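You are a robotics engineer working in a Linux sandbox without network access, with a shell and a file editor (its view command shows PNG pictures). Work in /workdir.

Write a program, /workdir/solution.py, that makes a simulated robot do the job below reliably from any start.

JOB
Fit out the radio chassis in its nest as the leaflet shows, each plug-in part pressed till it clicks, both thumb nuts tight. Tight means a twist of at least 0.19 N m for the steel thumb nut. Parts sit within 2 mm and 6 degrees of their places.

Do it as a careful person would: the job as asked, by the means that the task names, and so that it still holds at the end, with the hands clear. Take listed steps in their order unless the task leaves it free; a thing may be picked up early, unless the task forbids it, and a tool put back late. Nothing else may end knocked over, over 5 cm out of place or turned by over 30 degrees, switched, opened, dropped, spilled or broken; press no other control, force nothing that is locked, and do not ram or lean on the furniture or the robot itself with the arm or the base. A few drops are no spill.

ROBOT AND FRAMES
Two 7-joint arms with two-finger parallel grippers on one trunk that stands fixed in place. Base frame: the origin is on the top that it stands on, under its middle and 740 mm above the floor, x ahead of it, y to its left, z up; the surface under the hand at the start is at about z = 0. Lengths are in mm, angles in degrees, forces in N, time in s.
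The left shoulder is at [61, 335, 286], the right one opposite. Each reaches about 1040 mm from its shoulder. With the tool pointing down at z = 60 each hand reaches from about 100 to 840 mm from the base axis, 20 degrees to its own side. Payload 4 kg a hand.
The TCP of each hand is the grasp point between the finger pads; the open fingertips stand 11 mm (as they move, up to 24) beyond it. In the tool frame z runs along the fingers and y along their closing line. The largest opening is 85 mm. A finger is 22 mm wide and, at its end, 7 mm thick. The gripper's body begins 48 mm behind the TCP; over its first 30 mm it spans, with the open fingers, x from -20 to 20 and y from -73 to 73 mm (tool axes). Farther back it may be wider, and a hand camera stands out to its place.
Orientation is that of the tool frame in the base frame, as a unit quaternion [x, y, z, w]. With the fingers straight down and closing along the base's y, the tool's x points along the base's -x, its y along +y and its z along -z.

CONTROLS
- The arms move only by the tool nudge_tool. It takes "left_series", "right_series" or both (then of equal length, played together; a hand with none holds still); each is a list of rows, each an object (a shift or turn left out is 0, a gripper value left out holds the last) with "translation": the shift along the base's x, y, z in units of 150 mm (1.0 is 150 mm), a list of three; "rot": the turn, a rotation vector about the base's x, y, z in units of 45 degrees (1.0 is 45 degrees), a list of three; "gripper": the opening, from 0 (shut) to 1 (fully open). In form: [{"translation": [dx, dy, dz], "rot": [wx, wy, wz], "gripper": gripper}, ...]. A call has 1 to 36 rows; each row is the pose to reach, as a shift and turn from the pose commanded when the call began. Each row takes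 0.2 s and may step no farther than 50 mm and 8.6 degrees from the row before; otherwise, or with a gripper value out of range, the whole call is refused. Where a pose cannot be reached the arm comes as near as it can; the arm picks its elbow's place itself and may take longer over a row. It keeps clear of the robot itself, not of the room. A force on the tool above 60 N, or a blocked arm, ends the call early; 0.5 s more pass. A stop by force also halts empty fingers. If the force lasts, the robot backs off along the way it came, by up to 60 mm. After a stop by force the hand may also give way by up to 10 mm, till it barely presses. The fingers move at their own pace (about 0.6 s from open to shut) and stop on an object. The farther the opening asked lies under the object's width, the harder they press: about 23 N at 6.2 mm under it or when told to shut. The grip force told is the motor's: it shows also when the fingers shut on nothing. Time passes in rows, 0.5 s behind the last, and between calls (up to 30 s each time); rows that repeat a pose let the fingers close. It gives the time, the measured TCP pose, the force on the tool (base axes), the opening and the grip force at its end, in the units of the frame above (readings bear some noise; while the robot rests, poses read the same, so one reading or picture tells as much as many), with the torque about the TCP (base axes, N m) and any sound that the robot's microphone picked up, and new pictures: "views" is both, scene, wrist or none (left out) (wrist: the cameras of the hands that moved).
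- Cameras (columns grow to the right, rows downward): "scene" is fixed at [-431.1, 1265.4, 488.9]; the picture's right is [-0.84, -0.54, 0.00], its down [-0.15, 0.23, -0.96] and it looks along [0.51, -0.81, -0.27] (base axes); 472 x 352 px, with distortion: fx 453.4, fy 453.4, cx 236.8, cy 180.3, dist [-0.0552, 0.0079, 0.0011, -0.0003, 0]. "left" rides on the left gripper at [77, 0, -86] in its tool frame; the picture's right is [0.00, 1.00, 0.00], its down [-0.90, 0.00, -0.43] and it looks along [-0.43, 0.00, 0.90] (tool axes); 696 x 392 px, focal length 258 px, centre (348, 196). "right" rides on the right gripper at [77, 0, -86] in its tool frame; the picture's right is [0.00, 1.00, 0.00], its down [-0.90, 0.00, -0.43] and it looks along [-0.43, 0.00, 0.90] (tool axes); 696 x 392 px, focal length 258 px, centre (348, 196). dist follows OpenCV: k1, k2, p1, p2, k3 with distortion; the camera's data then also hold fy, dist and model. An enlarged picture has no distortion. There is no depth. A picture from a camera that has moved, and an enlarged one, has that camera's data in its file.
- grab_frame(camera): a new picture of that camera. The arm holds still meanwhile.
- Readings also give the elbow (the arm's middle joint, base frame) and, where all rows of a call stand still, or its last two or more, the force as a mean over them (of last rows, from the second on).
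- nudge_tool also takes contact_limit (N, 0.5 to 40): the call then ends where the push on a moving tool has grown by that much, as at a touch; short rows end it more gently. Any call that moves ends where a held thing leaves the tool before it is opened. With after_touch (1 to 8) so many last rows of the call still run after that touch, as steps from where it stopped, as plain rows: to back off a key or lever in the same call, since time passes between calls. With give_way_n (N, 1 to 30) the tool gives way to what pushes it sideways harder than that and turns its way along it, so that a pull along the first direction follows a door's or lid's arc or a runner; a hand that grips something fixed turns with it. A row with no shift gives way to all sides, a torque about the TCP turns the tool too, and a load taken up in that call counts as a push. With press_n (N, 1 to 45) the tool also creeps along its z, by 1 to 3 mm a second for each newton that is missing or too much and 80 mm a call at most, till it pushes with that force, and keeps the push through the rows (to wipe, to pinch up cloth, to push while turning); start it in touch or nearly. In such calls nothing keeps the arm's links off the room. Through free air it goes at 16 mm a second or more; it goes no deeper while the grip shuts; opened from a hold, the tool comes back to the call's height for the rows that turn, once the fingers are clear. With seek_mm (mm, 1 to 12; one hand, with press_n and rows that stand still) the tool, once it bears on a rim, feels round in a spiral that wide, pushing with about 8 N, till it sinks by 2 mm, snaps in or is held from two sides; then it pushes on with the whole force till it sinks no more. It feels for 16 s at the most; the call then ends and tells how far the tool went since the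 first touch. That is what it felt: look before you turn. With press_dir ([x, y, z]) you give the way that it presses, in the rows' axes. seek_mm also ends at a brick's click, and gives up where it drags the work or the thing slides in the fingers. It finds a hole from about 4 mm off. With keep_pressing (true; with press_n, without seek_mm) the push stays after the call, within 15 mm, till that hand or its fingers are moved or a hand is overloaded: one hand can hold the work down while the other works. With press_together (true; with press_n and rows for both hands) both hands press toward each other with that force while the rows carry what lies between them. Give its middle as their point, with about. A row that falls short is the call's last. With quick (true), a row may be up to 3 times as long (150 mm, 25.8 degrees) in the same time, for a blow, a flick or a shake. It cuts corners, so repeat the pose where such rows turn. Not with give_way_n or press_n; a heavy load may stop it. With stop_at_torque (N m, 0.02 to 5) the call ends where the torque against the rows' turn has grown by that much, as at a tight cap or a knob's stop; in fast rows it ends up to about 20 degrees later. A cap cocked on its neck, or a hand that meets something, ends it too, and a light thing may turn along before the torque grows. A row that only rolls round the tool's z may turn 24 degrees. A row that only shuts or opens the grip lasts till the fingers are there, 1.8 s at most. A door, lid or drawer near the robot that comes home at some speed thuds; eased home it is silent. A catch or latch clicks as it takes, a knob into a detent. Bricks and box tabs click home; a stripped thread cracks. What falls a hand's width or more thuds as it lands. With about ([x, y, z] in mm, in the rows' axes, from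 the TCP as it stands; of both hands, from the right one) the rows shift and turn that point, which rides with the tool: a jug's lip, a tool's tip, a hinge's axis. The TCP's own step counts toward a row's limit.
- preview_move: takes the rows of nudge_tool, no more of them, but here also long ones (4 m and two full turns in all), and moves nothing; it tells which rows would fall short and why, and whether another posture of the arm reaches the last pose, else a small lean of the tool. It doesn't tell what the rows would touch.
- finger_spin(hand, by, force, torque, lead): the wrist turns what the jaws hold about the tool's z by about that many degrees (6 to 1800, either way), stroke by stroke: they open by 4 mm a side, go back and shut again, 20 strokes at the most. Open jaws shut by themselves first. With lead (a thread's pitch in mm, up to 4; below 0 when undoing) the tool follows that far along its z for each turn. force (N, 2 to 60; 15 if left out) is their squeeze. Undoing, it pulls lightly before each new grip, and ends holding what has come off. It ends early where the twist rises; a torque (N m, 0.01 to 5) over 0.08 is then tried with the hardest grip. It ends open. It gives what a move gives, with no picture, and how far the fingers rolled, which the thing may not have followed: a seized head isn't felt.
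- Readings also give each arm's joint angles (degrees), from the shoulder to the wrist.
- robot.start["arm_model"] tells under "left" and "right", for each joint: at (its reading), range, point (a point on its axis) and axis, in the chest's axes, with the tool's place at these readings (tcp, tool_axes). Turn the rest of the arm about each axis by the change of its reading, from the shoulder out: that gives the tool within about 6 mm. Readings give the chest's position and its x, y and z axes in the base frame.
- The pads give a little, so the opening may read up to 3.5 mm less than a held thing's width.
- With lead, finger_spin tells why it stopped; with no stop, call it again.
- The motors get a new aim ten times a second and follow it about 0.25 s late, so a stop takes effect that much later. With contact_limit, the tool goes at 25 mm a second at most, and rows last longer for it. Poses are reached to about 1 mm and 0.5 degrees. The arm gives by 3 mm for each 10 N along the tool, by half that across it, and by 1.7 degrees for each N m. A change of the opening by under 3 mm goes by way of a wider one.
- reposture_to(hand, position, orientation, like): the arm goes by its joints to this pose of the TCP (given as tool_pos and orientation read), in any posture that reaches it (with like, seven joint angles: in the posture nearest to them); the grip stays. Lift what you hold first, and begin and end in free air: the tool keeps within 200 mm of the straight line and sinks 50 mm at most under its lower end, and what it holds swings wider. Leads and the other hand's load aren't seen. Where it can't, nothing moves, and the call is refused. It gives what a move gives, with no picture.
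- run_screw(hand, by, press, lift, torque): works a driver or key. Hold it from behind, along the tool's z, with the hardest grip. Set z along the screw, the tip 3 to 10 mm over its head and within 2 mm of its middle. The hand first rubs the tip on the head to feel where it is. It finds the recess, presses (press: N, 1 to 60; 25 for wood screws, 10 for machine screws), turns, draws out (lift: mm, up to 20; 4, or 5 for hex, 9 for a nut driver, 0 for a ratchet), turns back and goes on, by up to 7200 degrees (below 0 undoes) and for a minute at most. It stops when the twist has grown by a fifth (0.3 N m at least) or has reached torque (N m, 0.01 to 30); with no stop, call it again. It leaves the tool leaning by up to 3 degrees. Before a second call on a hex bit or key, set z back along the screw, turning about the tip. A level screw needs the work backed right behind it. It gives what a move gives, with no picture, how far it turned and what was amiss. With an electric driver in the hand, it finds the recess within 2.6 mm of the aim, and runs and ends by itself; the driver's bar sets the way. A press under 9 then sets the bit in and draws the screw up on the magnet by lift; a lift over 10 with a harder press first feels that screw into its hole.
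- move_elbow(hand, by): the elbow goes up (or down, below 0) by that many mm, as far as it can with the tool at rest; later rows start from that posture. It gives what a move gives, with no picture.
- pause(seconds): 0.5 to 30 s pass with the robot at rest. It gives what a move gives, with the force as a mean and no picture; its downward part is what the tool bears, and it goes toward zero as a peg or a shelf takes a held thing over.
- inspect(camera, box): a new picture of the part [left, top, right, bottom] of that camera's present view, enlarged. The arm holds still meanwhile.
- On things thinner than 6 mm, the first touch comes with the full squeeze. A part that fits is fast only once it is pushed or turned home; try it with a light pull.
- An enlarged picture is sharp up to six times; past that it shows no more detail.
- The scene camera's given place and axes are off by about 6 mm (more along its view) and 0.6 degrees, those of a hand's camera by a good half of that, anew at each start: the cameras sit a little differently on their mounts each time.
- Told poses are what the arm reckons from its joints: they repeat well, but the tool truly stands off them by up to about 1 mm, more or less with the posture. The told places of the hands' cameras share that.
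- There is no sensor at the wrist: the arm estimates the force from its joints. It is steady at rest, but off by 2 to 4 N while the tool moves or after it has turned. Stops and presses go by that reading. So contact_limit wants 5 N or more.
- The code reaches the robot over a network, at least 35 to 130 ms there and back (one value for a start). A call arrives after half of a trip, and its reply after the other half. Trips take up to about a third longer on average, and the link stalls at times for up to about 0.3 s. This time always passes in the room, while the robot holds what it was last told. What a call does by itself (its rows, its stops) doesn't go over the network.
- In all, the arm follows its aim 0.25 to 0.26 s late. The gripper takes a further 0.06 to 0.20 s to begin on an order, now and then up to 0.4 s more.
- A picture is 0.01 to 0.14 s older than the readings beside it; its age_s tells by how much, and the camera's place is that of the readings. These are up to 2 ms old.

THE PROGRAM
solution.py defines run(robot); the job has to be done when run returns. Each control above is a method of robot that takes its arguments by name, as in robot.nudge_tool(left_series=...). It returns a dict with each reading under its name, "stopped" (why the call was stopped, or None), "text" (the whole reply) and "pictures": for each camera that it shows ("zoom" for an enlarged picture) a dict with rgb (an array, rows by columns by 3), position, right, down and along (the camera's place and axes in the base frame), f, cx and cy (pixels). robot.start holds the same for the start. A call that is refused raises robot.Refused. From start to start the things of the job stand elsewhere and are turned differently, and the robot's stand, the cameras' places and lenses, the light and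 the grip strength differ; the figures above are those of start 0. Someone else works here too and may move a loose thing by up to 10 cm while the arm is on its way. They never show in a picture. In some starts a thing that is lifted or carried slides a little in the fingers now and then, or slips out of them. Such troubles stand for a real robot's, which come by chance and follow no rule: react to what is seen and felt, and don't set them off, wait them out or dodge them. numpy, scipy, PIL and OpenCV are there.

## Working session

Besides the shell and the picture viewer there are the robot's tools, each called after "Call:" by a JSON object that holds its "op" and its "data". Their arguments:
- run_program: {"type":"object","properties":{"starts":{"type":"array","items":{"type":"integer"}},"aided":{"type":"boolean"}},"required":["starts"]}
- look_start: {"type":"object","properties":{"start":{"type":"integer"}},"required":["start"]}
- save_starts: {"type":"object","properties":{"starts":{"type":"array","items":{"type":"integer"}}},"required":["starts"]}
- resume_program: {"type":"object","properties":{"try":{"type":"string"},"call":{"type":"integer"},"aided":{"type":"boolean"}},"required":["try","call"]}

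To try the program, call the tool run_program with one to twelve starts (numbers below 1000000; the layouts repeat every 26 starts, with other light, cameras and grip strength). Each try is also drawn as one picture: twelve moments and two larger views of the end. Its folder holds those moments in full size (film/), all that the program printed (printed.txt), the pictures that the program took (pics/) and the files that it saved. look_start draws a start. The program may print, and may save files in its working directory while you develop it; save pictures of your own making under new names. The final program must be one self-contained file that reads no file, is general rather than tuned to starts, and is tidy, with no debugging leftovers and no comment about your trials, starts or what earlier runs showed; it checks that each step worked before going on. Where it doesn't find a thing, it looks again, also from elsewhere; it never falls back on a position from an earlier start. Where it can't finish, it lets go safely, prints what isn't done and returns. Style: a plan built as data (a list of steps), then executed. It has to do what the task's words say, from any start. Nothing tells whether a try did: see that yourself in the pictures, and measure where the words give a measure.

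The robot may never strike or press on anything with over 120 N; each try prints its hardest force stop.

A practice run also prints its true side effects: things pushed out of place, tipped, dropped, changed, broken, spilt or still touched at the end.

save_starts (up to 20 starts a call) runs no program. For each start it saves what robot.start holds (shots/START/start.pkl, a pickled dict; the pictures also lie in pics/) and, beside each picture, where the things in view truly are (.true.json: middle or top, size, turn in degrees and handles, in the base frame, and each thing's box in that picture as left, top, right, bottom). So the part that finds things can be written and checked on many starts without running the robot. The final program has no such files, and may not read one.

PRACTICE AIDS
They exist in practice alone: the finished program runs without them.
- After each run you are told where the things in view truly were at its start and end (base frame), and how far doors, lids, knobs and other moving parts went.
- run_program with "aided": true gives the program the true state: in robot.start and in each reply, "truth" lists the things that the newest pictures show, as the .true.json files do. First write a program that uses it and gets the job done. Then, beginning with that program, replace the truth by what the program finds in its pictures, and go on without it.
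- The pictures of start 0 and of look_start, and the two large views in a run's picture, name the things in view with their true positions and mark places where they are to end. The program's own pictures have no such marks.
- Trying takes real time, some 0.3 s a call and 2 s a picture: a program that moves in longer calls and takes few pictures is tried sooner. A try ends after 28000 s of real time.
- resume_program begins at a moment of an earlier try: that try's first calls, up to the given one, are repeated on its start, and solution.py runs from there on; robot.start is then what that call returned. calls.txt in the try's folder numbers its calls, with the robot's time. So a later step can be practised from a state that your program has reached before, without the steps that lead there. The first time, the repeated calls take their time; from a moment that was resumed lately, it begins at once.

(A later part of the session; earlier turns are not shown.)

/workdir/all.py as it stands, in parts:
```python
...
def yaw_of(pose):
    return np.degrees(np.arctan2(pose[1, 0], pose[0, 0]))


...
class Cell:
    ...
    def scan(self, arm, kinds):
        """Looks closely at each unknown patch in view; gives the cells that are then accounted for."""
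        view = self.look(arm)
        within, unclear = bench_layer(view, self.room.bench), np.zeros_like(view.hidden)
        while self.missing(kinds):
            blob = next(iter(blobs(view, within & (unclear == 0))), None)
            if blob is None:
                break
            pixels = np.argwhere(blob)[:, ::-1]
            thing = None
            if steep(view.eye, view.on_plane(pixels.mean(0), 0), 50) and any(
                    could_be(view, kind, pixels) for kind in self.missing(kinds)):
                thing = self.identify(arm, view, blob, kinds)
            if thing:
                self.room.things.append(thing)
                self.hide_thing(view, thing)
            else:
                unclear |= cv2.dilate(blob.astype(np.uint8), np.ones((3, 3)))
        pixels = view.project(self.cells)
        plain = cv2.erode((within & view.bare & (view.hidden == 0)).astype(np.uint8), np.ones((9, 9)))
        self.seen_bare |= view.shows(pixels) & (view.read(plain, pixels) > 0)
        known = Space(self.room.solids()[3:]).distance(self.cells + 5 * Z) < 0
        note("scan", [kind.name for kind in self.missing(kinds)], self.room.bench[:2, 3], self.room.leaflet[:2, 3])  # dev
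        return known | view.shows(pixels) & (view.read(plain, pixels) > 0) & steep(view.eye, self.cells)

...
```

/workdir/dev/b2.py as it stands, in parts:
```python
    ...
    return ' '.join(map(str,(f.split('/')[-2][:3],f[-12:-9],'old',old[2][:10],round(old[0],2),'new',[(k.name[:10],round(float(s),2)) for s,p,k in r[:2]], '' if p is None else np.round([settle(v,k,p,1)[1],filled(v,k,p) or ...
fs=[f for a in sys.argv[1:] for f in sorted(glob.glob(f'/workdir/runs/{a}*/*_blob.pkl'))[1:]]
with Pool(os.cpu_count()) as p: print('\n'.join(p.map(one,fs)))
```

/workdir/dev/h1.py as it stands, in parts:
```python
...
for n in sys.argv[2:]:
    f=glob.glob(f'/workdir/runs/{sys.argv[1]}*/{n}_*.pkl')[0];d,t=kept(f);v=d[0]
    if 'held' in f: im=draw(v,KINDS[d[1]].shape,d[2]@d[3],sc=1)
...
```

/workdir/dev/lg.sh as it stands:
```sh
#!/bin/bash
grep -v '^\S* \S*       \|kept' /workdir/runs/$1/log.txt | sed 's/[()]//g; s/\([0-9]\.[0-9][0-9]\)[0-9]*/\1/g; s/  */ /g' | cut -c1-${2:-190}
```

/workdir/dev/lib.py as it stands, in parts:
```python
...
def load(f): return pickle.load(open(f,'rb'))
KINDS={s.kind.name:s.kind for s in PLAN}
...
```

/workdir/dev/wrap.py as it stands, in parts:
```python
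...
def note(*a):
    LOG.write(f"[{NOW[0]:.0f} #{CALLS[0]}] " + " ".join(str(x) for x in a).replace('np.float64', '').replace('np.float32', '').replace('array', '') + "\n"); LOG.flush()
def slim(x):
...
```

Call:
{"op": "run_program", "data": {"starts": [2,3,6,7,9,10,11,14,15,16,21,25], "aided": true}}

```text
start 2: the program ran to its end; ended at 135 s after 70 calls; force stops 0; side effects: none; picture: runs/024_start2/film.png
truly, at the start (base frame, mm): green main board middle [292.0, 382.0, 24.0], turned -90.0 degrees; white spacer middle [366.0, 507.0, 16.0], turned -83.0 degrees; white spacer middle [248.0, 523.0, 16.0], turned 107.0 degrees; hold-down bridge middle [389.0, -57.0, 8.0], turned -3.0 degrees; brown power connector middle [184.0, 479.0, 12.0], turned 9.0 degrees; grey speaker connector middle [145.0, 567.0, 12.0], turned 116.0 degrees; yellow phone connector middle [400.0, 470.0, 12.0], turned 179.0 degrees; silver tuner middle [161.0, 117.0, 15.0], turned -145.0 degrees; blue wireless module middle [318.0, -152.0, 15.0], turned -135.0 degrees; black heat sink middle [518.0, -115.0, 13.0], turned -134.0 degrees; orange relay middle [391.0, -261.0, 11.0], turned -89.0 degrees; orange relay middle [216.0, -100.0, 11.0], turned -1.0 degrees; red blade fuse middle [442.0, 57.0, 10.0], turned 165.0 degrees; green blade fuse middle [471.0, -331.0, 10.0], turned -62.0 degrees; steel thumb nut middle [430.0, 150.0, 9.0], turned -73.0 degrees; steel thumb nut middle [120.0, -26.0, 9.0], turned 76.0 degrees
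truly, at the end (base frame, mm): green main board middle [292.0, 382.0, 24.0], turned -90.0 degrees; white spacer middle [366.0, 507.0, 16.0], turned -83.0 degrees; white spacer middle [248.0, 523.0, 16.0], turned 107.0 degrees; hold-down bridge middle [389.0, -57.0, 8.0], turned -3.0 degrees; brown power connector middle [184.0, 479.0, 12.0], turned 9.0 degrees; grey speaker connector middle [145.0, 567.0, 12.0], turned 116.0 degrees; yellow phone connector middle [400.0, 470.0, 12.0], turned 179.0 degrees; silver tuner middle [161.0, 117.0, 15.0], turned -145.0 degrees; blue wireless module middle [318.0, -152.0, 15.0], turned -135.0 degrees; black heat sink middle [518.0, -115.0, 13.0], turned -134.0 degrees; gold shield can middle [80.0, 103.0, 8.0], turned 102.0 degrees; orange relay middle [391.0, -261.0, 11.0], turned -89.0 degrees; orange relay middle [216.0, -100.0, 11.0], turned -1.0 degrees; red blade fuse middle [442.0, 57.0, 10.0], turned 165.0 degrees; green blade fuse middle [471.0, -331.0, 10.0], turned -62.0 degrees; steel thumb nut middle [430.0, 150.0, 9.0], turned -73.0 degrees
found 18 at 135.1
robot time 135.1 real 187 cpu 30

start 3: the program ran to its end; ended at 114 s after 61 calls; force stops 0; side effects: none; picture: runs/024_start3/film.png
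truly, at the start (base frame, mm): green main board middle [292.0, 354.0, 24.0], turned 170.0 degrees; white spacer middle [140.0, 264.0, 16.0], turned 170.0 degrees; white spacer middle [481.0, 475.0, 16.0], turned 169.0 degrees; hold-down bridge middle [288.0, -385.0, 8.0], turned -168.0 degrees; grey speaker connector middle [243.0, 570.0, 12.0], turned 74.0 degrees; yellow phone connector middle [157.0, 341.0, 12.0], turned -3.0 degrees; silver tuner middle [411.0, -6.0, 15.0], turned 92.0 degrees; blue wireless module middle [325.0, -201.0, 15.0], turned -123.0 degrees; black heat sink middle [371.0, -136.0, 13.0], turned -140.0 degrees; gold shield can middle [372.0, 90.0, 8.0], turned 33.0 degrees; orange relay middle [263.0, -92.0, 11.0], turned -174.0 degrees; red blade fuse middle [225.0, -109.0, 10.0], turned -5.0 degrees; steel thumb nut middle [152.0, -207.0, 9.0], turned 33.0 degrees; steel thumb nut middle [296.0, -135.0, 9.0], turned 127.0 degrees; leaflet middle [558.0, 179.0, 133.0], turned -86.0 degrees
truly, at the end (base frame, mm): green main board middle [292.0, 354.0, 24.0], turned 170.0 degrees; white spacer middle [140.0, 264.0, 16.0], turned 170.0 degrees; white spacer middle [481.0, 475.0, 16.0], turned 169.0 degrees; hold-down bridge middle [288.0, -385.0, 8.0], turned -168.0 degrees; brown power connector middle [99.0, 443.0, 12.0], turned -93.0 degrees; grey speaker connector middle [243.0, 570.0, 12.0], turned 74.0 degrees; yellow phone connector middle [157.0, 341.0, 12.0], turned -3.0 degrees; silver tuner middle [411.0, -6.0, 15.0], turned 92.0 degrees; blue wireless module middle [325.0, -201.0, 15.0], turned -123.0 degrees; black heat sink middle [371.0, -136.0, 13.0], turned -140.0 degrees; gold shield can middle [372.0, 90.0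, 8.0], turned 33.0 degrees; orange relay middle [263.0, -92.0, 11.0], turned -174.0 degrees; orange relay middle [66.0, -32.0, 11.0], turned 85.0 degrees; red blade fuse middle [225.0, -109.0, 10.0], turned -5.0 degrees; green blade fuse middle [118.0, 6.0, 10.0], turned 126.0 degrees; steel thumb nut middle [152.0, -207.0, 9.0], turned 33.0 degrees
found 18 at 112.8
robot time 112.8 real 174 cpu 28

start 6: the program ran to its end; ended at 118 s after 61 calls; force stops 0; side effects: none; picture: runs/024_start6/film.png
truly, at the start (base frame, mm): green main board middle [362.0, 646.0, 12.0], turned -129.0 degrees; white spacer middle [145.0, 242.0, 16.0], turned -143.0 degrees; white spacer middle [440.0, 471.0, 16.0], turned -136.0 degrees; hold-down bridge middle [211.0, -338.0, 8.0], turned -19.0 degrees; brown power connector middle [165.0, 587.0, 12.0], turned -142.0 degrees; grey speaker connector middle [428.0, 346.0, 12.0], turned 108.0 degrees; yellow phone connector middle [508.0, 423.0, 12.0], turned 81.0 degrees; silver tuner middle [325.0, -161.0, 15.0], turned -170.0 degrees; black heat sink middle [427.0, 100.0, 13.0], turned 113.0 degrees; gold shield can middle [446.0, 242.0, 8.0], turned -50.0 degrees; orange relay middle [238.0, -8.0, 11.0], turned -130.0 degrees; orange relay middle [390.0, -129.0, 11.0], turned -151.0 degrees; red blade fuse middle [334.0, 3.0, 10.0], turned 146.0 degrees; steel thumb nut middle [381.0, -50.0, 9.0], turned -121.0 degrees; steel thumb nut middle [190.0, 20.0, 9.0], turned 168.0 degrees; leaflet middle [613.0, 169.0, 133.0], turned -95.0 degrees
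truly, at the end (base frame, mm): green main board middle [362.0, 646.0, 12.0], turned -129.0 degrees; white spacer middle [145.0, 242.0, 16.0], turned -143.0 degrees; white spacer middle [440.0, 471.0, 16.0], turned -136.0 degrees; hold-down bridge middle [211.0, -338.0, 8.0], turned -19.0 degrees; brown power connector middle [165.0, 587.0, 12.0], turned -142.0 degrees; grey speaker connector middle [428.0, 346.0, 12.0], turned 108.0 degrees; yellow phone connector middle [508.0, 423.0, 12.0], turned 81.0 degrees; silver tuner middle [325.0, -161.0, 15.0], turned -170.0 degrees; blue wireless module middle [138.0, -145.0, 15.0], turned -31.0 degrees; black heat sink middle [427.0, 100.0, 13.0], turned 113.0 degrees; gold shield can middle [446.0, 242.0, 8.0], turned -50.0 degrees; orange relay middle [238.0, -8.0, 11.0], turned -130.0 degrees; orange relay middle [390.0, -129.0, 11.0], turned -151.0 degrees; red blade fuse middle [334.0, 3.0, 10.0], turned 146.0 degrees; green blade fuse middle [156.0, -63.0, 10.0], turned 24.0 degrees; steel thumb nut middle [381.0, -50.0, 9.0], turned -121.0 degrees
found 18 at 117.6
robot time 117.6 real 168 cpu 27

start 7: the program ran to its end; ended at 125 s after 63 calls; force stops 0; side effects: none; picture: runs/024_start7/film.png
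truly, at the start (base frame, mm): green main board middle [364.0, 358.0, 22.0], turned -7.0 degrees; white spacer middle [445.0, 462.0, 16.0], turned -33.0 degrees; white spacer middle [392.0, 643.0, 16.0], turned -116.0 degrees; hold-down bridge middle [358.0, 14.0, 8.0], turned 4.0 degrees; brown power connector middle [200.0, 554.0, 12.0], turned -69.0 degrees; grey speaker connector middle [132.0, 488.0, 12.0], turned 153.0 degrees; yellow phone connector middle [161.0, 345.0, 12.0], turned -160.0 degrees; silver tuner middle [451.0, -321.0, 15.0], turned -43.0 degrees; blue wireless module middle [328.0, -335.0, 15.0], turned 37.0 degrees; black heat sink middle [433.0, -128.0, 13.0], turned -78.0 degrees; gold shield can middle [342.0, -101.0, 8.0], turned -34.0 degrees; orange relay middle [462.0, -47.0, 11.0], turned 12.0 degrees; orange relay middle [383.0, -275.0, 11.0], turned 50.0 degrees; green blade fuse middle [288.0, -194.0, 10.0], turned 114.0 degrees; steel thumb nut middle [191.0, -50.0, 9.0], turned 22.0 degrees; steel thumb nut middle [184.0, 5.0, 9.0], turned 150.0 degrees
truly, at the end (base frame, mm): green main board middle [364.0, 358.0, 22.0], turned -7.0 degrees; white spacer middle [445.0, 462.0, 16.0], turned -33.0 degrees; white spacer middle [392.0, 643.0, 16.0], turned -116.0 degrees; hold-down bridge middle [358.0, 14.0, 8.0], turned 4.0 degrees; brown power connector middle [200.0, 554.0, 12.0], turned -69.0 degrees; grey speaker connector middle [132.0, 488.0, 12.0], turned 153.0 degrees; yellow phone connector middle [161.0, 345.0, 12.0], turned -160.0 degrees; silver tuner middle [451.0, -321.0, 15.0], turned -43.0 degrees; blue wireless module middle [328.0, -335.0, 15.0], turned 37.0 degrees; black heat sink middle [433.0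, -128.0, 13.0], turned -78.0 degrees; gold shield can middle [342.0, -101.0, 8.0], turned -34.0 degrees; orange relay middle [462.0, -47.0, 11.0], turned 12.0 degrees; orange relay middle [383.0, -275.0, 11.0], turned 50.0 degrees; red blade fuse middle [121.0, -86.0, 10.0], turned 47.0 degrees; green blade fuse middle [288.0, -194.0, 10.0], turned 114.0 degrees; steel thumb nut middle [191.0, -50.0, 9.0], turned 22.0 degrees
found 18 at 122.8
robot time 122.8 real 184 cpu 31

start 9: the program ran to its end; ended at 137 s after 84 calls; force stops 0; side effects: none; picture: runs/024_start9/film.png
truly, at the start (base frame, mm): green main board middle [206.0, 48.0, 23.0], turned 2.0 degrees; white spacer middle [-42.0, 175.0, 16.0], turned -62.0 degrees; hold-down bridge middle [225.0, -294.0, 8.0], turned -150.0 degrees; brown power connector middle [343.0, 294.0, 12.0], turned 95.0 degrees; grey speaker connector middle [273.0, 158.0, 12.0], turned -108.0 degrees; silver tuner middle [16.0, -195.0, 15.0], turned -70.0 degrees; blue wireless module middle [216.0, -386.0, 15.0], turned -68.0 degrees; black heat sink middle [325.0, -550.0, 13.0], turned -90.0 degrees; orange relay middle [324.0, -217.0, 11.0], turned 25.0 degrees; orange relay middle [335.0, -275.0, 11.0], turned 35.0 degrees; red blade fuse middle [268.0, -402.0, 10.0], turned -99.0 degrees; steel thumb nut middle [454.0, -482.0, 9.0], turned -62.0 degrees; steel thumb nut middle [201.0, -497.0, 9.0], turned -63.0 degrees; leaflet middle [490.0, -181.0, 133.0], turned -97.0 degrees
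truly, at the end (base frame, mm): green main board middle [206.0, 48.0, 23.0], turned 2.0 degrees; white spacer middle [-42.0, 175.0, 16.0], turned -62.0 degrees; white spacer middle [14.0, 109.0, 16.0], turned 57.0 degrees; hold-down bridge middle [225.0, -294.0, 8.0], turned -150.0 degrees; brown power connector middle [343.0, 294.0, 12.0], turned 95.0 degrees; grey speaker connector middle [273.0, 158.0, 12.0], turned -108.0 degrees; yellow phone connector middle [185.0, 373.0, 12.0], turned 101.0 degrees; silver tuner middle [16.0, -195.0, 15.0], turned -70.0 degrees; blue wireless module middle [216.0, -386.0, 15.0], turned -68.0 degrees; black heat sink middle [325.0, -550.0, 13.0], turned -90.0 degrees; gold shield can middle [144.0, -407.0, 8.0], turned -17.0 degrees; orange relay middle [324.0, -217.0, 11.0], turned 25.0 degrees; orange relay middle [335.0, -275.0, 11.0], turned 35.0 degrees; red blade fuse middle [268.0, -402.0, 10.0], turned -99.0 degrees; green blade fuse middle [125.0, -518.0, 10.0], turned 3.0 degrees; steel thumb nut middle [454.0, -482.0, 9.0], turned -62.0 degrees
found 18 at 136.3
robot time 136.3 real 189 cpu 29

start 10: the program ran to its end; ended at 152 s after 77 calls; force stops 0; side effects: none; picture: runs/024_start10/film.png
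truly, at the start (base frame, mm): green main board middle [192.0, 232.0, 24.0], turned -90.0 degrees; white spacer middle [337.0, 109.0, 16.0], turned 178.0 degrees; white spacer middle [343.0, 315.0, 16.0], turned -72.0 degrees; hold-down bridge middle [269.0, -248.0, 8.0], turned 97.0 degrees; brown power connector middle [288.0, 255.0, 12.0], turned 93.0 degrees; grey speaker connector middle [337.0, 253.0, 12.0], turned -147.0 degrees; yellow phone connector middle [175.0, 342.0, 12.0], turned 26.0 degrees; silver tuner middle [263.0, -118.0, 15.0], turned -125.0 degrees; blue wireless module middle [489.0, -321.0, 15.0], turned -154.0 degrees; black heat sink middle [124.0, -191.0, 13.0], turned -27.0 degrees; gold shield can middle [-17.0, -409.0, 8.0], turned 162.0 degrees; orange relay middle [30.0, -252.0, 11.0], turned -122.0 degrees; orange relay middle [340.0, -210.0, 11.0], turned 142.0 degrees; red blade fuse middle [243.0, -374.0, 10.0], turned 151.0 degrees; steel thumb nut middle [216.0, -514.0, 9.0], turned 92.0 degrees; steel thumb nut middle [133.0, -252.0, 9.0], turned 133.0 degrees
truly, at the end (base frame, mm): green main board middle [192.0, 232.0, 24.0], turned -90.0 degrees; white spacer middle [337.0, 109.0, 16.0], turned 178.0 degrees; white spacer middle [343.0, 315.0, 16.0], turned -72.0 degrees; hold-down bridge middle [269.0, -248.0, 8.0], turned 97.0 degrees; brown power connector middle [288.0, 255.0, 12.0], turned 93.0 degrees; grey speaker connector middle [337.0, 253.0, 12.0], turned -147.0 degrees; yellow phone connector middle [175.0, 342.0, 12.0], turned 26.0 degrees; silver tuner middle [263.0, -118.0, 15.0], turned -125.0 degrees; blue wireless module middle [489.0, -321.0, 15.0], turned -154.0 degrees; black heat sink middle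 [124.0, -191.0, 13.0], turned -27.0 degrees; gold shield can middle [-17.0, -409.0, 8.0], turned 162.0 degrees; orange relay middle [30.0, -252.0, 11.0], turned -122.0 degrees; orange relay middle [340.0, -210.0, 11.0], turned 142.0 degrees; red blade fuse middle [243.0, -374.0, 10.0], turned 151.0 degrees; green blade fuse middle [6.0, -74.0, 10.0], turned 88.0 degrees; steel thumb nut middle [216.0, -514.0, 9.0], turned 92.0 degrees
found 18 at 151.3
robot time 151.3 real 197 cpu 30

start 11: the program ran to its end; ended at 105 s after 57 calls; force stops 0; side effects: none; picture: runs/024_start11/film.png
truly, at the start (base frame, mm): green main board middle [162.0, 530.0, 12.0], turned -177.0 degrees; white spacer middle [524.0, 359.0, 16.0], turned 18.0 degrees; white spacer middle [357.0, 626.0, 16.0], turned -7.0 degrees; hold-down bridge middle [385.0, -37.0, 8.0], turned 17.0 degrees; brown power connector middle [539.0, 520.0, 12.0], turned -118.0 degrees; grey speaker connector middle [502.0, 400.0, 12.0], turned -49.0 degrees; yellow phone connector middle [295.0, 546.0, 12.0], turned -15.0 degrees; silver tuner middle [445.0, -99.0, 15.0], turned 3.0 degrees; blue wireless module middle [369.0, -152.0, 15.0], turned 171.0 degrees; black heat sink middle [556.0, -185.0, 13.0], turned -5.0 degrees; gold shield can middle [245.0, -143.0, 8.0], turned -58.0 degrees; orange relay middle [59.0, -157.0, 11.0], turned -116.0 degrees; orange relay middle [473.0, -212.0, 11.0], turned -154.0 degrees; red blade fuse middle [401.0, -266.0, 10.0], turned -8.0 degrees; green blade fuse middle [271.0, 9.0, 10.0], turned 58.0 degrees; steel thumb nut middle [310.0, -182.0, 9.0], turned -106.0 degrees
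truly, at the end (base frame, mm): green main board middle [162.0, 530.0, 12.0], turned -177.0 degrees; white spacer middle [524.0, 359.0, 16.0], turned 18.0 degrees; white spacer middle [357.0, 626.0, 16.0], turned -7.0 degrees; hold-down bridge middle [385.0, -37.0, 8.0], turned 17.0 degrees; brown power connector middle [539.0, 520.0, 12.0], turned -118.0 degrees; grey speaker connector middle [502.0, 400.0, 12.0], turned -49.0 degrees; yellow phone connector middle [295.0, 546.0, 12.0], turned -15.0 degrees; silver tuner middle [445.0, -99.0, 15.0], turned 3.0 degrees; blue wireless module middle [369.0, -152.0, 15.0], turned 171.0 degrees; black heat sink middle [556.0, -185.0, 13.0], turned -5.0 degrees; gold shield can middle [245.0, -143.0, 8.0], turned -58.0 degrees; orange relay middle [59.0, -157.0, 11.0], turned -116.0 degrees; orange relay middle [473.0, -212.0, 11.0], turned -154.0 degrees; red blade fuse middle [401.0, -266.0, 10.0], turned -8.0 degrees; green blade fuse middle [271.0, 9.0, 10.0], turned 58.0 degrees; steel thumb nut middle [310.0, -182.0, 9.0], turned -106.0 degrees
found 18 at 105.0
robot time 105.0 real 166 cpu 27

start 14: the program ran to its end; ended at 125 s after 80 calls; force stops 0; side effects: none; picture: runs/024_start14/film.png
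truly, at the start (base frame, mm): green main board middle [100.0, 130.0, 12.0], turned -19.0 degrees; white spacer middle [-170.0, 129.0, 16.0], turned -11.0 degrees; white spacer middle [-64.0, -249.0, 16.0], turned -95.0 degrees; hold-down bridge middle [255.0, -541.0, 8.0], turned 135.0 degrees; brown power connector middle [-78.0, 53.0, 12.0], turned -160.0 degrees; grey speaker connector middle [-26.0, -180.0, 12.0], turned -23.0 degrees; yellow phone connector middle [47.0, -203.0, 12.0], turned 147.0 degrees; silver tuner middle [423.0, -303.0, 15.0], turned 110.0 degrees; blue wireless module middle [366.0, -405.0, 15.0], turned -141.0 degrees; black heat sink middle [681.0, -404.0, 13.0], turned -75.0 degrees; gold shield can middle [608.0, -467.0, 8.0], turned 69.0 degrees; orange relay middle [381.0, -464.0, 11.0], turned 148.0 degrees; orange relay middle [385.0, -151.0, 11.0], turned 171.0 degrees; red blade fuse middle [536.0, -337.0, 10.0], turned 54.0 degrees; green blade fuse middle [417.0, -508.0, 10.0], turned -77.0 degrees; steel thumb nut middle [383.0, -332.0, 9.0], turned -61.0 degrees
truly, at the end (base frame, mm): green main board middle [100.0, 130.0, 12.0], turned -19.0 degrees; white spacer middle [-170.0, 129.0, 16.0], turned -11.0 degrees; white spacer middle [-64.0, -249.0, 16.0], turned -95.0 degrees; hold-down bridge middle [255.0, -541.0, 8.0], turned 135.0 degrees; brown power connector middle [-78.0, 53.0, 12.0], turned -160.0 degrees; grey speaker connector middle [-26.0, -180.0, 12.0], turned -23.0 degrees; yellow phone connector middle [47.0, -203.0, 12.0], turned 147.0 degrees; silver tuner middle [423.0, -303.0, 15.0], turned 110.0 degrees; blue wireless module middle [366.0, -405.0, 15.0], turned -141.0 degrees; black heat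 sink middle [681.0, -404.0, 13.0], turned -75.0 degrees; gold shield can middle [608.0, -467.0, 8.0], turned 69.0 degrees; orange relay middle [381.0, -464.0, 11.0], turned 148.0 degrees; orange relay middle [385.0, -151.0, 11.0], turned 171.0 degrees; red blade fuse middle [536.0, -337.0, 10.0], turned 54.0 degrees; steel thumb nut middle [383.0, -332.0, 9.0], turned -61.0 degrees; steel thumb nut middle [577.0, -597.0, 9.0], turned -13.0 degrees
found 18 at 124.4
robot time 124.4 real 204 cpu 31

start 15: the program ran to its end; ended at 114 s after 59 calls; force stops 0; side effects: none; picture: runs/024_start15/film.png
truly, at the start (base frame, mm): green main board middle [292.0, 382.0, 24.0], turned -90.0 degrees; white spacer middle [160.0, 509.0, 16.0], turned -170.0 degrees; white spacer middle [175.0, 442.0, 16.0], turned -51.0 degrees; hold-down bridge middle [382.0, 35.0, 8.0], turned 26.0 degrees; brown power connector middle [437.0, 191.0, 12.0], turned -79.0 degrees; grey speaker connector middle [432.0, 511.0, 12.0], turned -73.0 degrees; yellow phone connector middle [270.0, 565.0, 12.0], turned 84.0 degrees; silver tuner middle [458.0, -294.0, 15.0], turned 129.0 degrees; blue wireless module middle [359.0, -199.0, 15.0], turned 120.0 degrees; gold shield can middle [241.0, -196.0, 8.0], turned 176.0 degrees; orange relay middle [120.0, 57.0, 11.0], turned 133.0 degrees; orange relay middle [228.0, -3.0, 11.0], turned -51.0 degrees; red blade fuse middle [397.0, -294.0, 10.0], turned 31.0 degrees; green blade fuse middle [416.0, -99.0, 10.0], turned -65.0 degrees; steel thumb nut middle [361.0, -111.0, 9.0], turned 127.0 degrees; steel thumb nut middle [500.0, -152.0, 9.0], turned 133.0 degrees
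truly, at the end (base frame, mm): green main board middle [292.0, 382.0, 24.0], turned -90.0 degrees; white spacer middle [160.0, 509.0, 16.0], turned -170.0 degrees; white spacer middle [175.0, 442.0, 16.0], turned -51.0 degrees; hold-down bridge middle [382.0, 35.0, 8.0], turned 26.0 degrees; brown power connector middle [437.0, 191.0, 12.0], turned -79.0 degrees; grey speaker connector middle [432.0, 511.0, 12.0], turned -73.0 degrees; yellow phone connector middle [270.0, 565.0, 12.0], turned 84.0 degrees; silver tuner middle [458.0, -294.0, 15.0], turned 129.0 degrees; blue wireless module middle [359.0, -199.0, 15.0], turned 120.0 degrees; black heat sink middle [82.0, -84.0, 13.0], turned -4.0 degrees; gold shield can middle [241.0, -196.0, 8.0], turned 176.0 degrees; orange relay middle [120.0, 57.0, 11.0], turned 133.0 degrees; orange relay middle [228.0, -3.0, 11.0], turned -51.0 degrees; red blade fuse middle [397.0, -294.0, 10.0], turned 31.0 degrees; green blade fuse middle [416.0, -99.0, 10.0], turned -65.0 degrees; steel thumb nut middle [361.0, -111.0, 9.0], turned 127.0 degrees
found 18 at 112.8
robot time 112.8 real 164 cpu 24

start 16: the program ran to its end; ended at 122 s after 60 calls; force stops 0; side effects: none; picture: runs/024_start16/film.png
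truly, at the start (base frame, mm): green main board middle [197.0, -16.0, 23.0], turned -115.0 degrees; white spacer middle [-2.0, -143.0, 16.0], turned 71.0 degrees; white spacer middle [-47.0, -135.0, 16.0], turned 4.0 degrees; hold-down bridge middle [350.0, -530.0, 8.0], turned -76.0 degrees; brown power connector middle [436.0, -72.0, 12.0], turned -34.0 degrees; grey speaker connector middle [54.0, 138.0, 12.0], turned -27.0 degrees; yellow phone connector middle [194.0, 162.0, 12.0], turned -176.0 degrees; silver tuner middle [591.0, -297.0, 15.0], turned 77.0 degrees; blue wireless module middle [630.0, -413.0, 15.0], turned -42.0 degrees; black heat sink middle [449.0, -347.0, 13.0], turned 169.0 degrees; gold shield can middle [276.0, -358.0, 8.0], turned -40.0 degrees; orange relay middle [380.0, -66.0, 11.0], turned 127.0 degrees; orange relay middle [715.0, -417.0, 11.0], turned -95.0 degrees; red blade fuse middle [223.0, -297.0, 10.0], turned -110.0 degrees; green blade fuse middle [537.0, -314.0, 10.0], turned 31.0 degrees; steel thumb nut middle [397.0, -425.0, 9.0], turned 100.0 degrees
truly, at the end (base frame, mm): green main board middle [197.0, -16.0, 23.0], turned -115.0 degrees; white spacer middle [-2.0, -143.0, 16.0], turned 71.0 degrees; white spacer middle [-47.0, -135.0, 16.0], turned 4.0 degrees; hold-down bridge middle [350.0, -530.0, 8.0], turned -76.0 degrees; brown power connector middle [436.0, -72.0, 12.0], turned -34.0 degrees; grey speaker connector middle [54.0, 138.0, 12.0], turned -27.0 degrees; yellow phone connector middle [194.0, 162.0, 12.0], turned -176.0 degrees; silver tuner middle [591.0, -297.0, 15.0], turned 77.0 degrees; blue wireless module middle [630.0, -413.0, 15.0], turned -42.0 degrees; black heat sink middle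 [449.0, -347.0, 13.0], turned 169.0 degrees; gold shield can middle [276.0, -358.0, 8.0], turned -40.0 degrees; orange relay middle [380.0, -66.0, 11.0], turned 127.0 degrees; orange relay middle [715.0, -417.0, 11.0], turned -95.0 degrees; red blade fuse middle [223.0, -297.0, 10.0], turned -110.0 degrees; green blade fuse middle [537.0, -314.0, 10.0], turned 31.0 degrees; steel thumb nut middle [397.0, -425.0, 9.0], turned 100.0 degrees
found 18 at 121.5
robot time 121.5 real 190 cpu 38

start 21: the program ran to its end; ended at 121 s after 67 calls; force stops 0; side effects: none; picture: runs/024_start21/film.png
truly, at the start (base frame, mm): green main board middle [360.0, 376.0, 12.0], turned -178.0 degrees; white spacer middle [339.0, 184.0, 16.0], turned -2.0 degrees; white spacer middle [278.0, 478.0, 16.0], turned 113.0 degrees; hold-down bridge middle [312.0, -154.0, 8.0], turned 100.0 degrees; brown power connector middle [331.0, 82.0, 12.0], turned 37.0 degrees; grey speaker connector middle [329.0, 544.0, 12.0], turned 98.0 degrees; yellow phone connector middle [291.0, 198.0, 12.0], turned -179.0 degrees; silver tuner middle [198.0, -118.0, 15.0], turned 7.0 degrees; blue wireless module middle [119.0, -204.0, 15.0], turned 15.0 degrees; gold shield can middle [400.0, -194.0, 8.0], turned -120.0 degrees; orange relay middle [258.0, -130.0, 11.0], turned 162.0 degrees; orange relay middle [222.0, -235.0, 11.0], turned -62.0 degrees; steel thumb nut middle [267.0, -461.0, 9.0], turned -135.0 degrees; steel thumb nut middle [56.0, -156.0, 9.0], turned 37.0 degrees; leaflet middle [496.0, 75.0, 133.0], turned -92.0 degrees
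truly, at the end (base frame, mm): green main board middle [360.0, 376.0, 12.0], turned -178.0 degrees; white spacer middle [339.0, 184.0, 16.0], turned -2.0 degrees; white spacer middle [278.0, 478.0, 16.0], turned 113.0 degrees; hold-down bridge middle [312.0, -154.0, 8.0], turned 100.0 degrees; brown power connector middle [331.0, 82.0, 12.0], turned 37.0 degrees; grey speaker connector middle [329.0, 544.0, 12.0], turned 98.0 degrees; yellow phone connector middle [291.0, 198.0, 12.0], turned -179.0 degrees; silver tuner middle [198.0, -118.0, 15.0], turned 7.0 degrees; blue wireless module middle [119.0, -204.0, 15.0], turned 15.0 degrees; black heat sink middle [71.0, -72.0, 13.0], turned -123.0 degrees; gold shield can middle [400.0, -194.0, 8.0], turned -120.0 degrees; orange relay middle [258.0, -130.0, 11.0], turned 162.0 degrees; orange relay middle [222.0, -235.0, 11.0], turned -62.0 degrees; red blade fuse middle [181.0, -280.0, 10.0], turned 136.0 degrees; green blade fuse middle [191.0, -172.0, 10.0], turned -18.0 degrees; steel thumb nut middle [267.0, -461.0, 9.0], turned -135.0 degrees
found 18 at 119.9
robot time 119.9 real 170 cpu 25

start 25: the program ran to its end; ended at 238 s after 142 calls; force stops 0; side effects: none; picture: runs/024_start25/film.png
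truly, at the start (base frame, mm): green main board middle [264.0, 184.0, 22.0], turned 93.0 degrees; white spacer middle [128.0, 289.0, 16.0], turned 119.0 degrees; white spacer middle [153.0, 337.0, 16.0], turned -113.0 degrees; hold-down bridge middle [254.0, -188.0, 8.0], turned 18.0 degrees; brown power connector middle [275.0, 317.0, 12.0], turned 19.0 degrees; grey speaker connector middle [355.0, 359.0, 12.0], turned -34.0 degrees; yellow phone connector middle [193.0, 341.0, 12.0], turned 159.0 degrees; silver tuner middle [167.0, -377.0, 15.0], turned -112.0 degrees; black heat sink middle [408.0, -458.0, 13.0], turned -104.0 degrees; gold shield can middle [333.0, -337.0, 8.0], turned 156.0 degrees; orange relay middle [342.0, 8.0, 11.0], turned -16.0 degrees; red blade fuse middle [185.0, -258.0, 10.0], turned 116.0 degrees; green blade fuse middle [338.0, -284.0, 10.0], turned -92.0 degrees; steel thumb nut middle [223.0, -520.0, 9.0], turned -87.0 degrees; steel thumb nut middle [359.0, -417.0, 9.0], turned 1.0 degrees; leaflet middle [498.0, -21.0, 133.0], turned -98.0 degrees
truly, at the end (base frame, mm): green main board middle [264.0, 184.0, 22.0], turned 93.0 degrees; white spacer middle [128.0, 289.0, 16.0], turned 119.0 degrees; white spacer middle [153.0, 337.0, 16.0], turned -113.0 degrees; hold-down bridge middle [254.0, -188.0, 8.0], turned 18.0 degrees; brown power connector middle [275.0, 317.0, 12.0], turned 19.0 degrees; grey speaker connector middle [355.0, 359.0, 12.0], turned -34.0 degrees; yellow phone connector middle [193.0, 341.0, 12.0], turned 159.0 degrees; silver tuner middle [167.0, -377.0, 15.0], turned -112.0 degrees; blue wireless module middle [60.0, -86.0, 15.0], turned 12.0 degrees; black heat sink middle [408.0, -458.0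, 13.0], turned -104.0 degrees; gold shield can middle [333.0, -337.0, 8.0], turned 156.0 degrees; orange relay middle [342.0, 8.0, 11.0], turned -16.0 degrees; orange relay middle [13.0, -500.0, 11.0], turned 135.0 degrees; red blade fuse middle [185.0, -258.0, 10.0], turned 116.0 degrees; steel thumb nut middle [223.0, -520.0, 9.0], turned -87.0 degrees; steel thumb nut middle [359.0, -417.0, 9.0], turned 1.0 degrees
found 17 at 234.9
CRASH Trouble('not found: silver tuner')
robot time 234.9 real 288 cpu 48
```

```bash
cd /workdir/dev && cat > s1.py <<'EOF'
from lib import *
for d in sorted(glob.glob(f'/workdir/runs/{sys.argv[1]}*')):
    truth={}
    for f in sorted(glob.glob(d+'/*_blob.pkl')):
        for t in load(f)[1] or []: truth[t['name'],tuple(np.round(t['centre']))]=t
    r=load(d+'/room.pkl');out=[];mx=0
    for n,p in r[2][1:]:
        c=[t for t in truth.values() if t['name']==n]
        if not c: out.append(f'{n}: no truth');continue
        t=min(c,key=lambda t:np.linalg.norm(np.array(t['centre'][:2])-p[:2,3]));e=np.linalg.norm(np.array(t['centre'][:2])-p[:2,3]);k=KINDS[n]
        a=0 if k.symmetry==30 else (yaw_of(p)-t['yaw']+k.symmetry/2)%k.symmetry-k.symmetry/2
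        if e>2.5 or abs(a)>3: out.append(f'{n[:12]} {e:.1f} {a:.0f}')
        else: mx=max(mx,e)
    sc=[eval(l.split('] ',2)[2].replace('np.float64','')) for l in open(d+'/log.txt') if ' identify ' in l]
    best=sorted(round(float(max(s for _,s in x)),2) for x in sc if x)
    print(d.split('/')[-1],round(mx,1),out,[b for b in best if .3<b<.65], 'others',sorted({t['name'] for t in truth.values() if t['name'] not in KINDS}))
EOF
python3 s1.py 024; ./lg.sh 024_start25 | head -70
```

```text
024_start10 2.3 ['green main b 4.1 0', 'hold-down br 2.7 1', 'blue wireles 5.3 1', 'brown power  5.3 1', 'grey speaker 5.5 1', 'orange relay 3.5 0', 'red blade fu 3.3 1', 'white spacer 4.3 0'] [0.43, 0.57, 0.58, 0.58, 0.63, 0.63] others []
024_start11 2.4 ['yellow phone 2.8 0', 'brown power  3.4 -0', 'grey speaker 2.8 -0', 'steel thumb  3.4 0', 'white spacer 2.6 0', 'white spacer 2.7 0'] [0.36, 0.6, 0.62, 0.63, 0.63, 0.63] others []
024_start14 2.2 ['gold shield  3.4 0', 'red blade fu 3.1 -0', 'yellow phone 2.5 -0', 'orange relay 4.8 0', 'hold-down br 2.6 1', 'grey speaker 4.6 1', 'black heat s 3.6 1'] [0.31, 0.37, 0.42, 0.44, 0.53, 0.54, 0.55, 0.62] others []
024_start15 1.2 [] [0.56, 0.57, 0.57, 0.63] others []
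024_start16 2.4 ['green main b 2.7 -1', 'hold-down br 4.7 -0', 'black heat s 3.6 -0', 'yellow phone 2.8 -0', 'gold shield  3.2 -1', 'brown power  3.3 0', 'orange relay 3.4 -1', 'steel thumb  3.9 0', 'green blade  4.8 -1', 'orange relay 2.9 -0', 'steel thumb  315.5 0'] [0.46, 0.52, 0.58, 0.62, 0.63, 0.64] others []
024_start2 2.4 ['grey speaker 3.1 -1'] [0.44, 0.52, 0.57, 0.63] others []
024_start21 2.3 ['silver tuner 386.3 83', 'steel thumb  2.7 0', 'steel thumb  370.5 0'] [0.35, 0.49, 0.5, 0.59, 0.59, 0.64] others []
024_start25 2.3 ['grey speaker 756.1 -77', 'blue wireles 2.5 0', 'orange relay 2.6 0'] [0.36, 0.4, 0.46, 0.52, 0.54, 0.56] others []
024_start3 2.5 ['white spacer 2.8 0'] [0.45, 0.49, 0.6, 0.62] others ['leaflet']
024_start6 2.5 ['black heat s 2.8 1', 'orange relay 3.4 1', 'steel thumb  2.9 0', 'green blade  4.2 0', 'red blade fu 3.6 1', 'steel thumb  3.9 0', 'blue wireles 2.9 0'] [0.49, 0.56, 0.56, 0.59] others ['leaflet']
024_start7 2.0 ['gold shield  2.5 -0', 'red blade fu 4.0 -0', 'steel thumb  2.8 0', 'steel thumb  3.0 0', 'white spacer 3.7 0', 'white spacer 2.5 0', 'brown power  2.7 1'] [0.53, 0.56, 0.61, 0.62, 0.62] others ['leaflet']
024_start9 2.5 ['green main b 3.3 0', 'blue wireles 4.0 1', 'gold shield  4.4 -0', 'silver tuner 3.4 0', 'white spacer 3.1 0'] [0.43, 0.56, 0.6, 0.64] others ['leaflet']
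[8 #4] identify [188.11 -25.26 10. ] ['chassis', 0.81]
[8 #4] scan [] [252.49 -29.99] [503.46 -14.28]
[47 #16] calibrate [-3.75 2.06 -0.11 -2.35 1.92 -0.18 0.06 -0.21 0.02] 0.54
[47 #16] chassis [193.26 -39.15 0. ] -89.73 [-0.37, 3.39]
[78 #30] calibrate [ 1.78 -1.01 -0.28 -0.25 1.89 -9.13 -0.03 -0.24 -0.08] 0.85
[78 #30] chassis [192.26 -40.93 0. ] -90.01 [3.72, -0.38]
[82 #34] identify [246.53 183.13 10. ] ['green main board', 0.54, 'brown power connector', 0.05, 'silver tuner', 0.25, 'black heat sink', 0.05, 'hold-down bridge', 0.1]
[82 #35] identify [ 244.28 -190.4 10. ] ['grey speaker connector', 0.49, 'silver tuner', 0.47, 'white spacer', 0.18, 'hold-down bridge', 0.97, 'steel thumb nut', 0.08]
[82 #36] identify [170.2 179.18 10. ] ['grey speaker connector', 0.35, 'silver tuner', 0.4, 'white spacer', 0.14]
[82 #37] identify [ 205.64 -454.71 10. ] ['grey speaker connector', 0.25, 'silver tuner', 0.19, 'white spacer', 0.09, 'steel thumb nut', 0.08]
[82 #38] identify [ 410.46 -459.83 10. ] ['brown power connector', 0.08, 'grey speaker connector', 0.17, 'black heat sink', 0.52]
[82 #39] identify [45.91 6.04 10. ] []
[82 #40] identify [ 334.1 -336.67 10. ] ['brown power connector', 0.04, 'yellow phone connector', 0.3, 'gold shield can', 0.71, 'orange relay', 0.08]
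[82 #41] identify [ 170.37 -375.88 10. ] ['grey speaker connector', 0.46, 'silver tuner', 0.4, 'white spacer', 0.22, 'steel thumb nut', 0.1]
[82 #42] identify [ 63.71 -82.12 10. ] ['blue wireless module', 0.36, 'white spacer', 0.03]
[82 #43] identify [ 224.36 -524.84 10. ] ['white spacer', 0.09, 'steel thumb nut', 0.56]
[82 #44] identify [344.93 10.71 10. ] ['brown power connector', 0.1, 'orange relay', 0.79]
[82 #45] identify [ 362.96 -420.08 10. ] ['silver tuner', 0.05, 'white spacer', 0.09, 'steel thumb nut', 0.69]
[82 #46] identify [126.33 304.96 10. ] ['silver tuner', 0.32, 'white spacer', 0.98]
[82 #47] identify [ 340.88 -284.21 10. ] ['green blade fuse', 0.84]
[82 #48] identify [ 185.63 -258.49 10. ] ['red blade fuse', 0.95]
[82 #48] scan ['brown power connector', 'yellow phone connector', 'silver tuner', 'blue wireless module', 'orange relay', 'white spacer'] [246.53 -42.5 ] [499.96 -22.19]
[101 #52] identify [187.17 342.19 10. ] ['yellow phone connector', 0.85]
[101 #53] identify [270.31 318.52 10. ] ['brown power connector', 0.73, 'orange relay', 0.29]
[101 #54] identify [156.93 232.07 10. ] ['silver tuner', 0.3, 'white spacer', 0.06]
[101 #55] identify [350.85 362.65 10. ] ['silver tuner', 0.23, 'white spacer', 0.14]
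[101 #56] identify [139.49 341.49 10. ] ['silver tuner', 0.13, 'white spacer', 0.98]
[101 #56] scan ['silver tuner', 'blue wireless module', 'orange relay'] [245.06 -42.49] [499.95 -22.11]
[116 #62] identify [ 64.32 -77.53 10. ] ['silver tuner', 0.14, 'blue wireless module', 0.76]
[116 #63] identify [ 16.77 -497.85 10. ] ['orange relay', 0.8]
[116 #64] identify [46.1 -6.12 10. ] ['silver tuner', 0.21]
[116 #65] identify [ 303.77 -286.82 10. ] []
[116 #65] scan ['silver tuner'] [245.88 -38.29] [500. -22.02]
[121 #69] identify [ 195.98 -461.65 10. ] ['silver tuner', 0.18]
[121 #70] identify [ 149.64 -395.48 10. ] ['silver tuner', 0.06]
[121 #70] scan ['silver tuner'] [245.84 -41.72] [500. -22.01]
[142 #78] identify [177.62 182.18 10. ] ['silver tuner', 0.15]
[142 #79] identify [296.69 286.82 10. ] ['silver tuner', 0.16]
[142 #80] identify [47.58 8.38 10. ] ['silver tuner', 0.19]
[142 #80] scan ['silver tuner'] [246.82 -40.94] [500. -22.01]
[158 #86] identify [158.74 125.94 10. ] ['silver tuner', 0.18]
[158 #87] identify [156.89 226.66 10. ] ['silver tuner', 0.18]
[158 #88] identify [351.61 356.81 10. ] ['silver tuner', 0.29]
[158 #88] scan ['silver tuner'] [246.85 -41.1 ] [500.28 -22.02]
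[163 #92] identify [ 196. -459.53 10. ] ['silver tuner', 0.16]
[163 #93] identify [ 613.43 -202.96 10. ] []
[163 #94] identify [ 147.36 -401.42 10. ] ['silver tuner', 0.06]
[163 #94] scan ['silver tuner'] [246.79 -41.18] [500.23 -22.27]
[176 #100] identify [ 192.76 -461.68 10. ] ['silver tuner', 0.2]
[176 #101] identify [171.39 174.81 10. ] ['silver tuner', 0.08]
[176 #102] identify [ 155.69 -402.14 10. ] ['silver tuner', 0.03]
[176 #103] identify [43.77 6.5 10. ] []
[176 #103] scan ['silver tuner'] [246.8 -41.52] [500.23 -22.27]
[185 #107] identify [350.16 359.1 10. ] ['silver tuner', 0.16]
[185 #108] identify [158.32 127.67 10. ] ['silver tuner', 0.12]
[185 #109] identify [155.66 228.04 10. ] ['silver tuner', 0.25]
[185 #110] identify [ 42.68 -112.98 10. ] []
[185 #110] scan ['silver tuner'] [246.82 -41.42] [500.11 -22.08]
[196 #114] identify [ 195.3 -457.74 10. ] ['silver tuner', 0.22]
[196 #115] identify [ 142.17 -399.46 10. ] ['silver tuner', 0.1]
[196 #115] scan ['silver tuner'] [246.79 -41.4 ] [499.88 -21.41]
[204 #119] identify [161.52 228.5 10. ] ['silver tuner', 0.12]
[204 #120] identify [163.84 128.06 10. ] ['silver tuner', 0.11]
[204 #121] identify [359.48 357.73 10. ] ['silver tuner', 0.22]
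[204 #121] scan ['silver tuner'] [246.91 -41.03] [500.09 -21.55]
[217 #127] identify [172.17 143.45 10. ] []
[217 #128] identify [161.07 229.22 10. ] ['silver tuner', 0.27]
[217 #129] identify [ 45.72 -13.77 10. ] ['silver tuner', 0.08]
[217 #129] scan ['silver tuner'] [246.94 -40.94] [500.09 -21.55]
[229 #134] scan ['silver tuner'] [246.86 -40.77] [500.1 -21.56]
```

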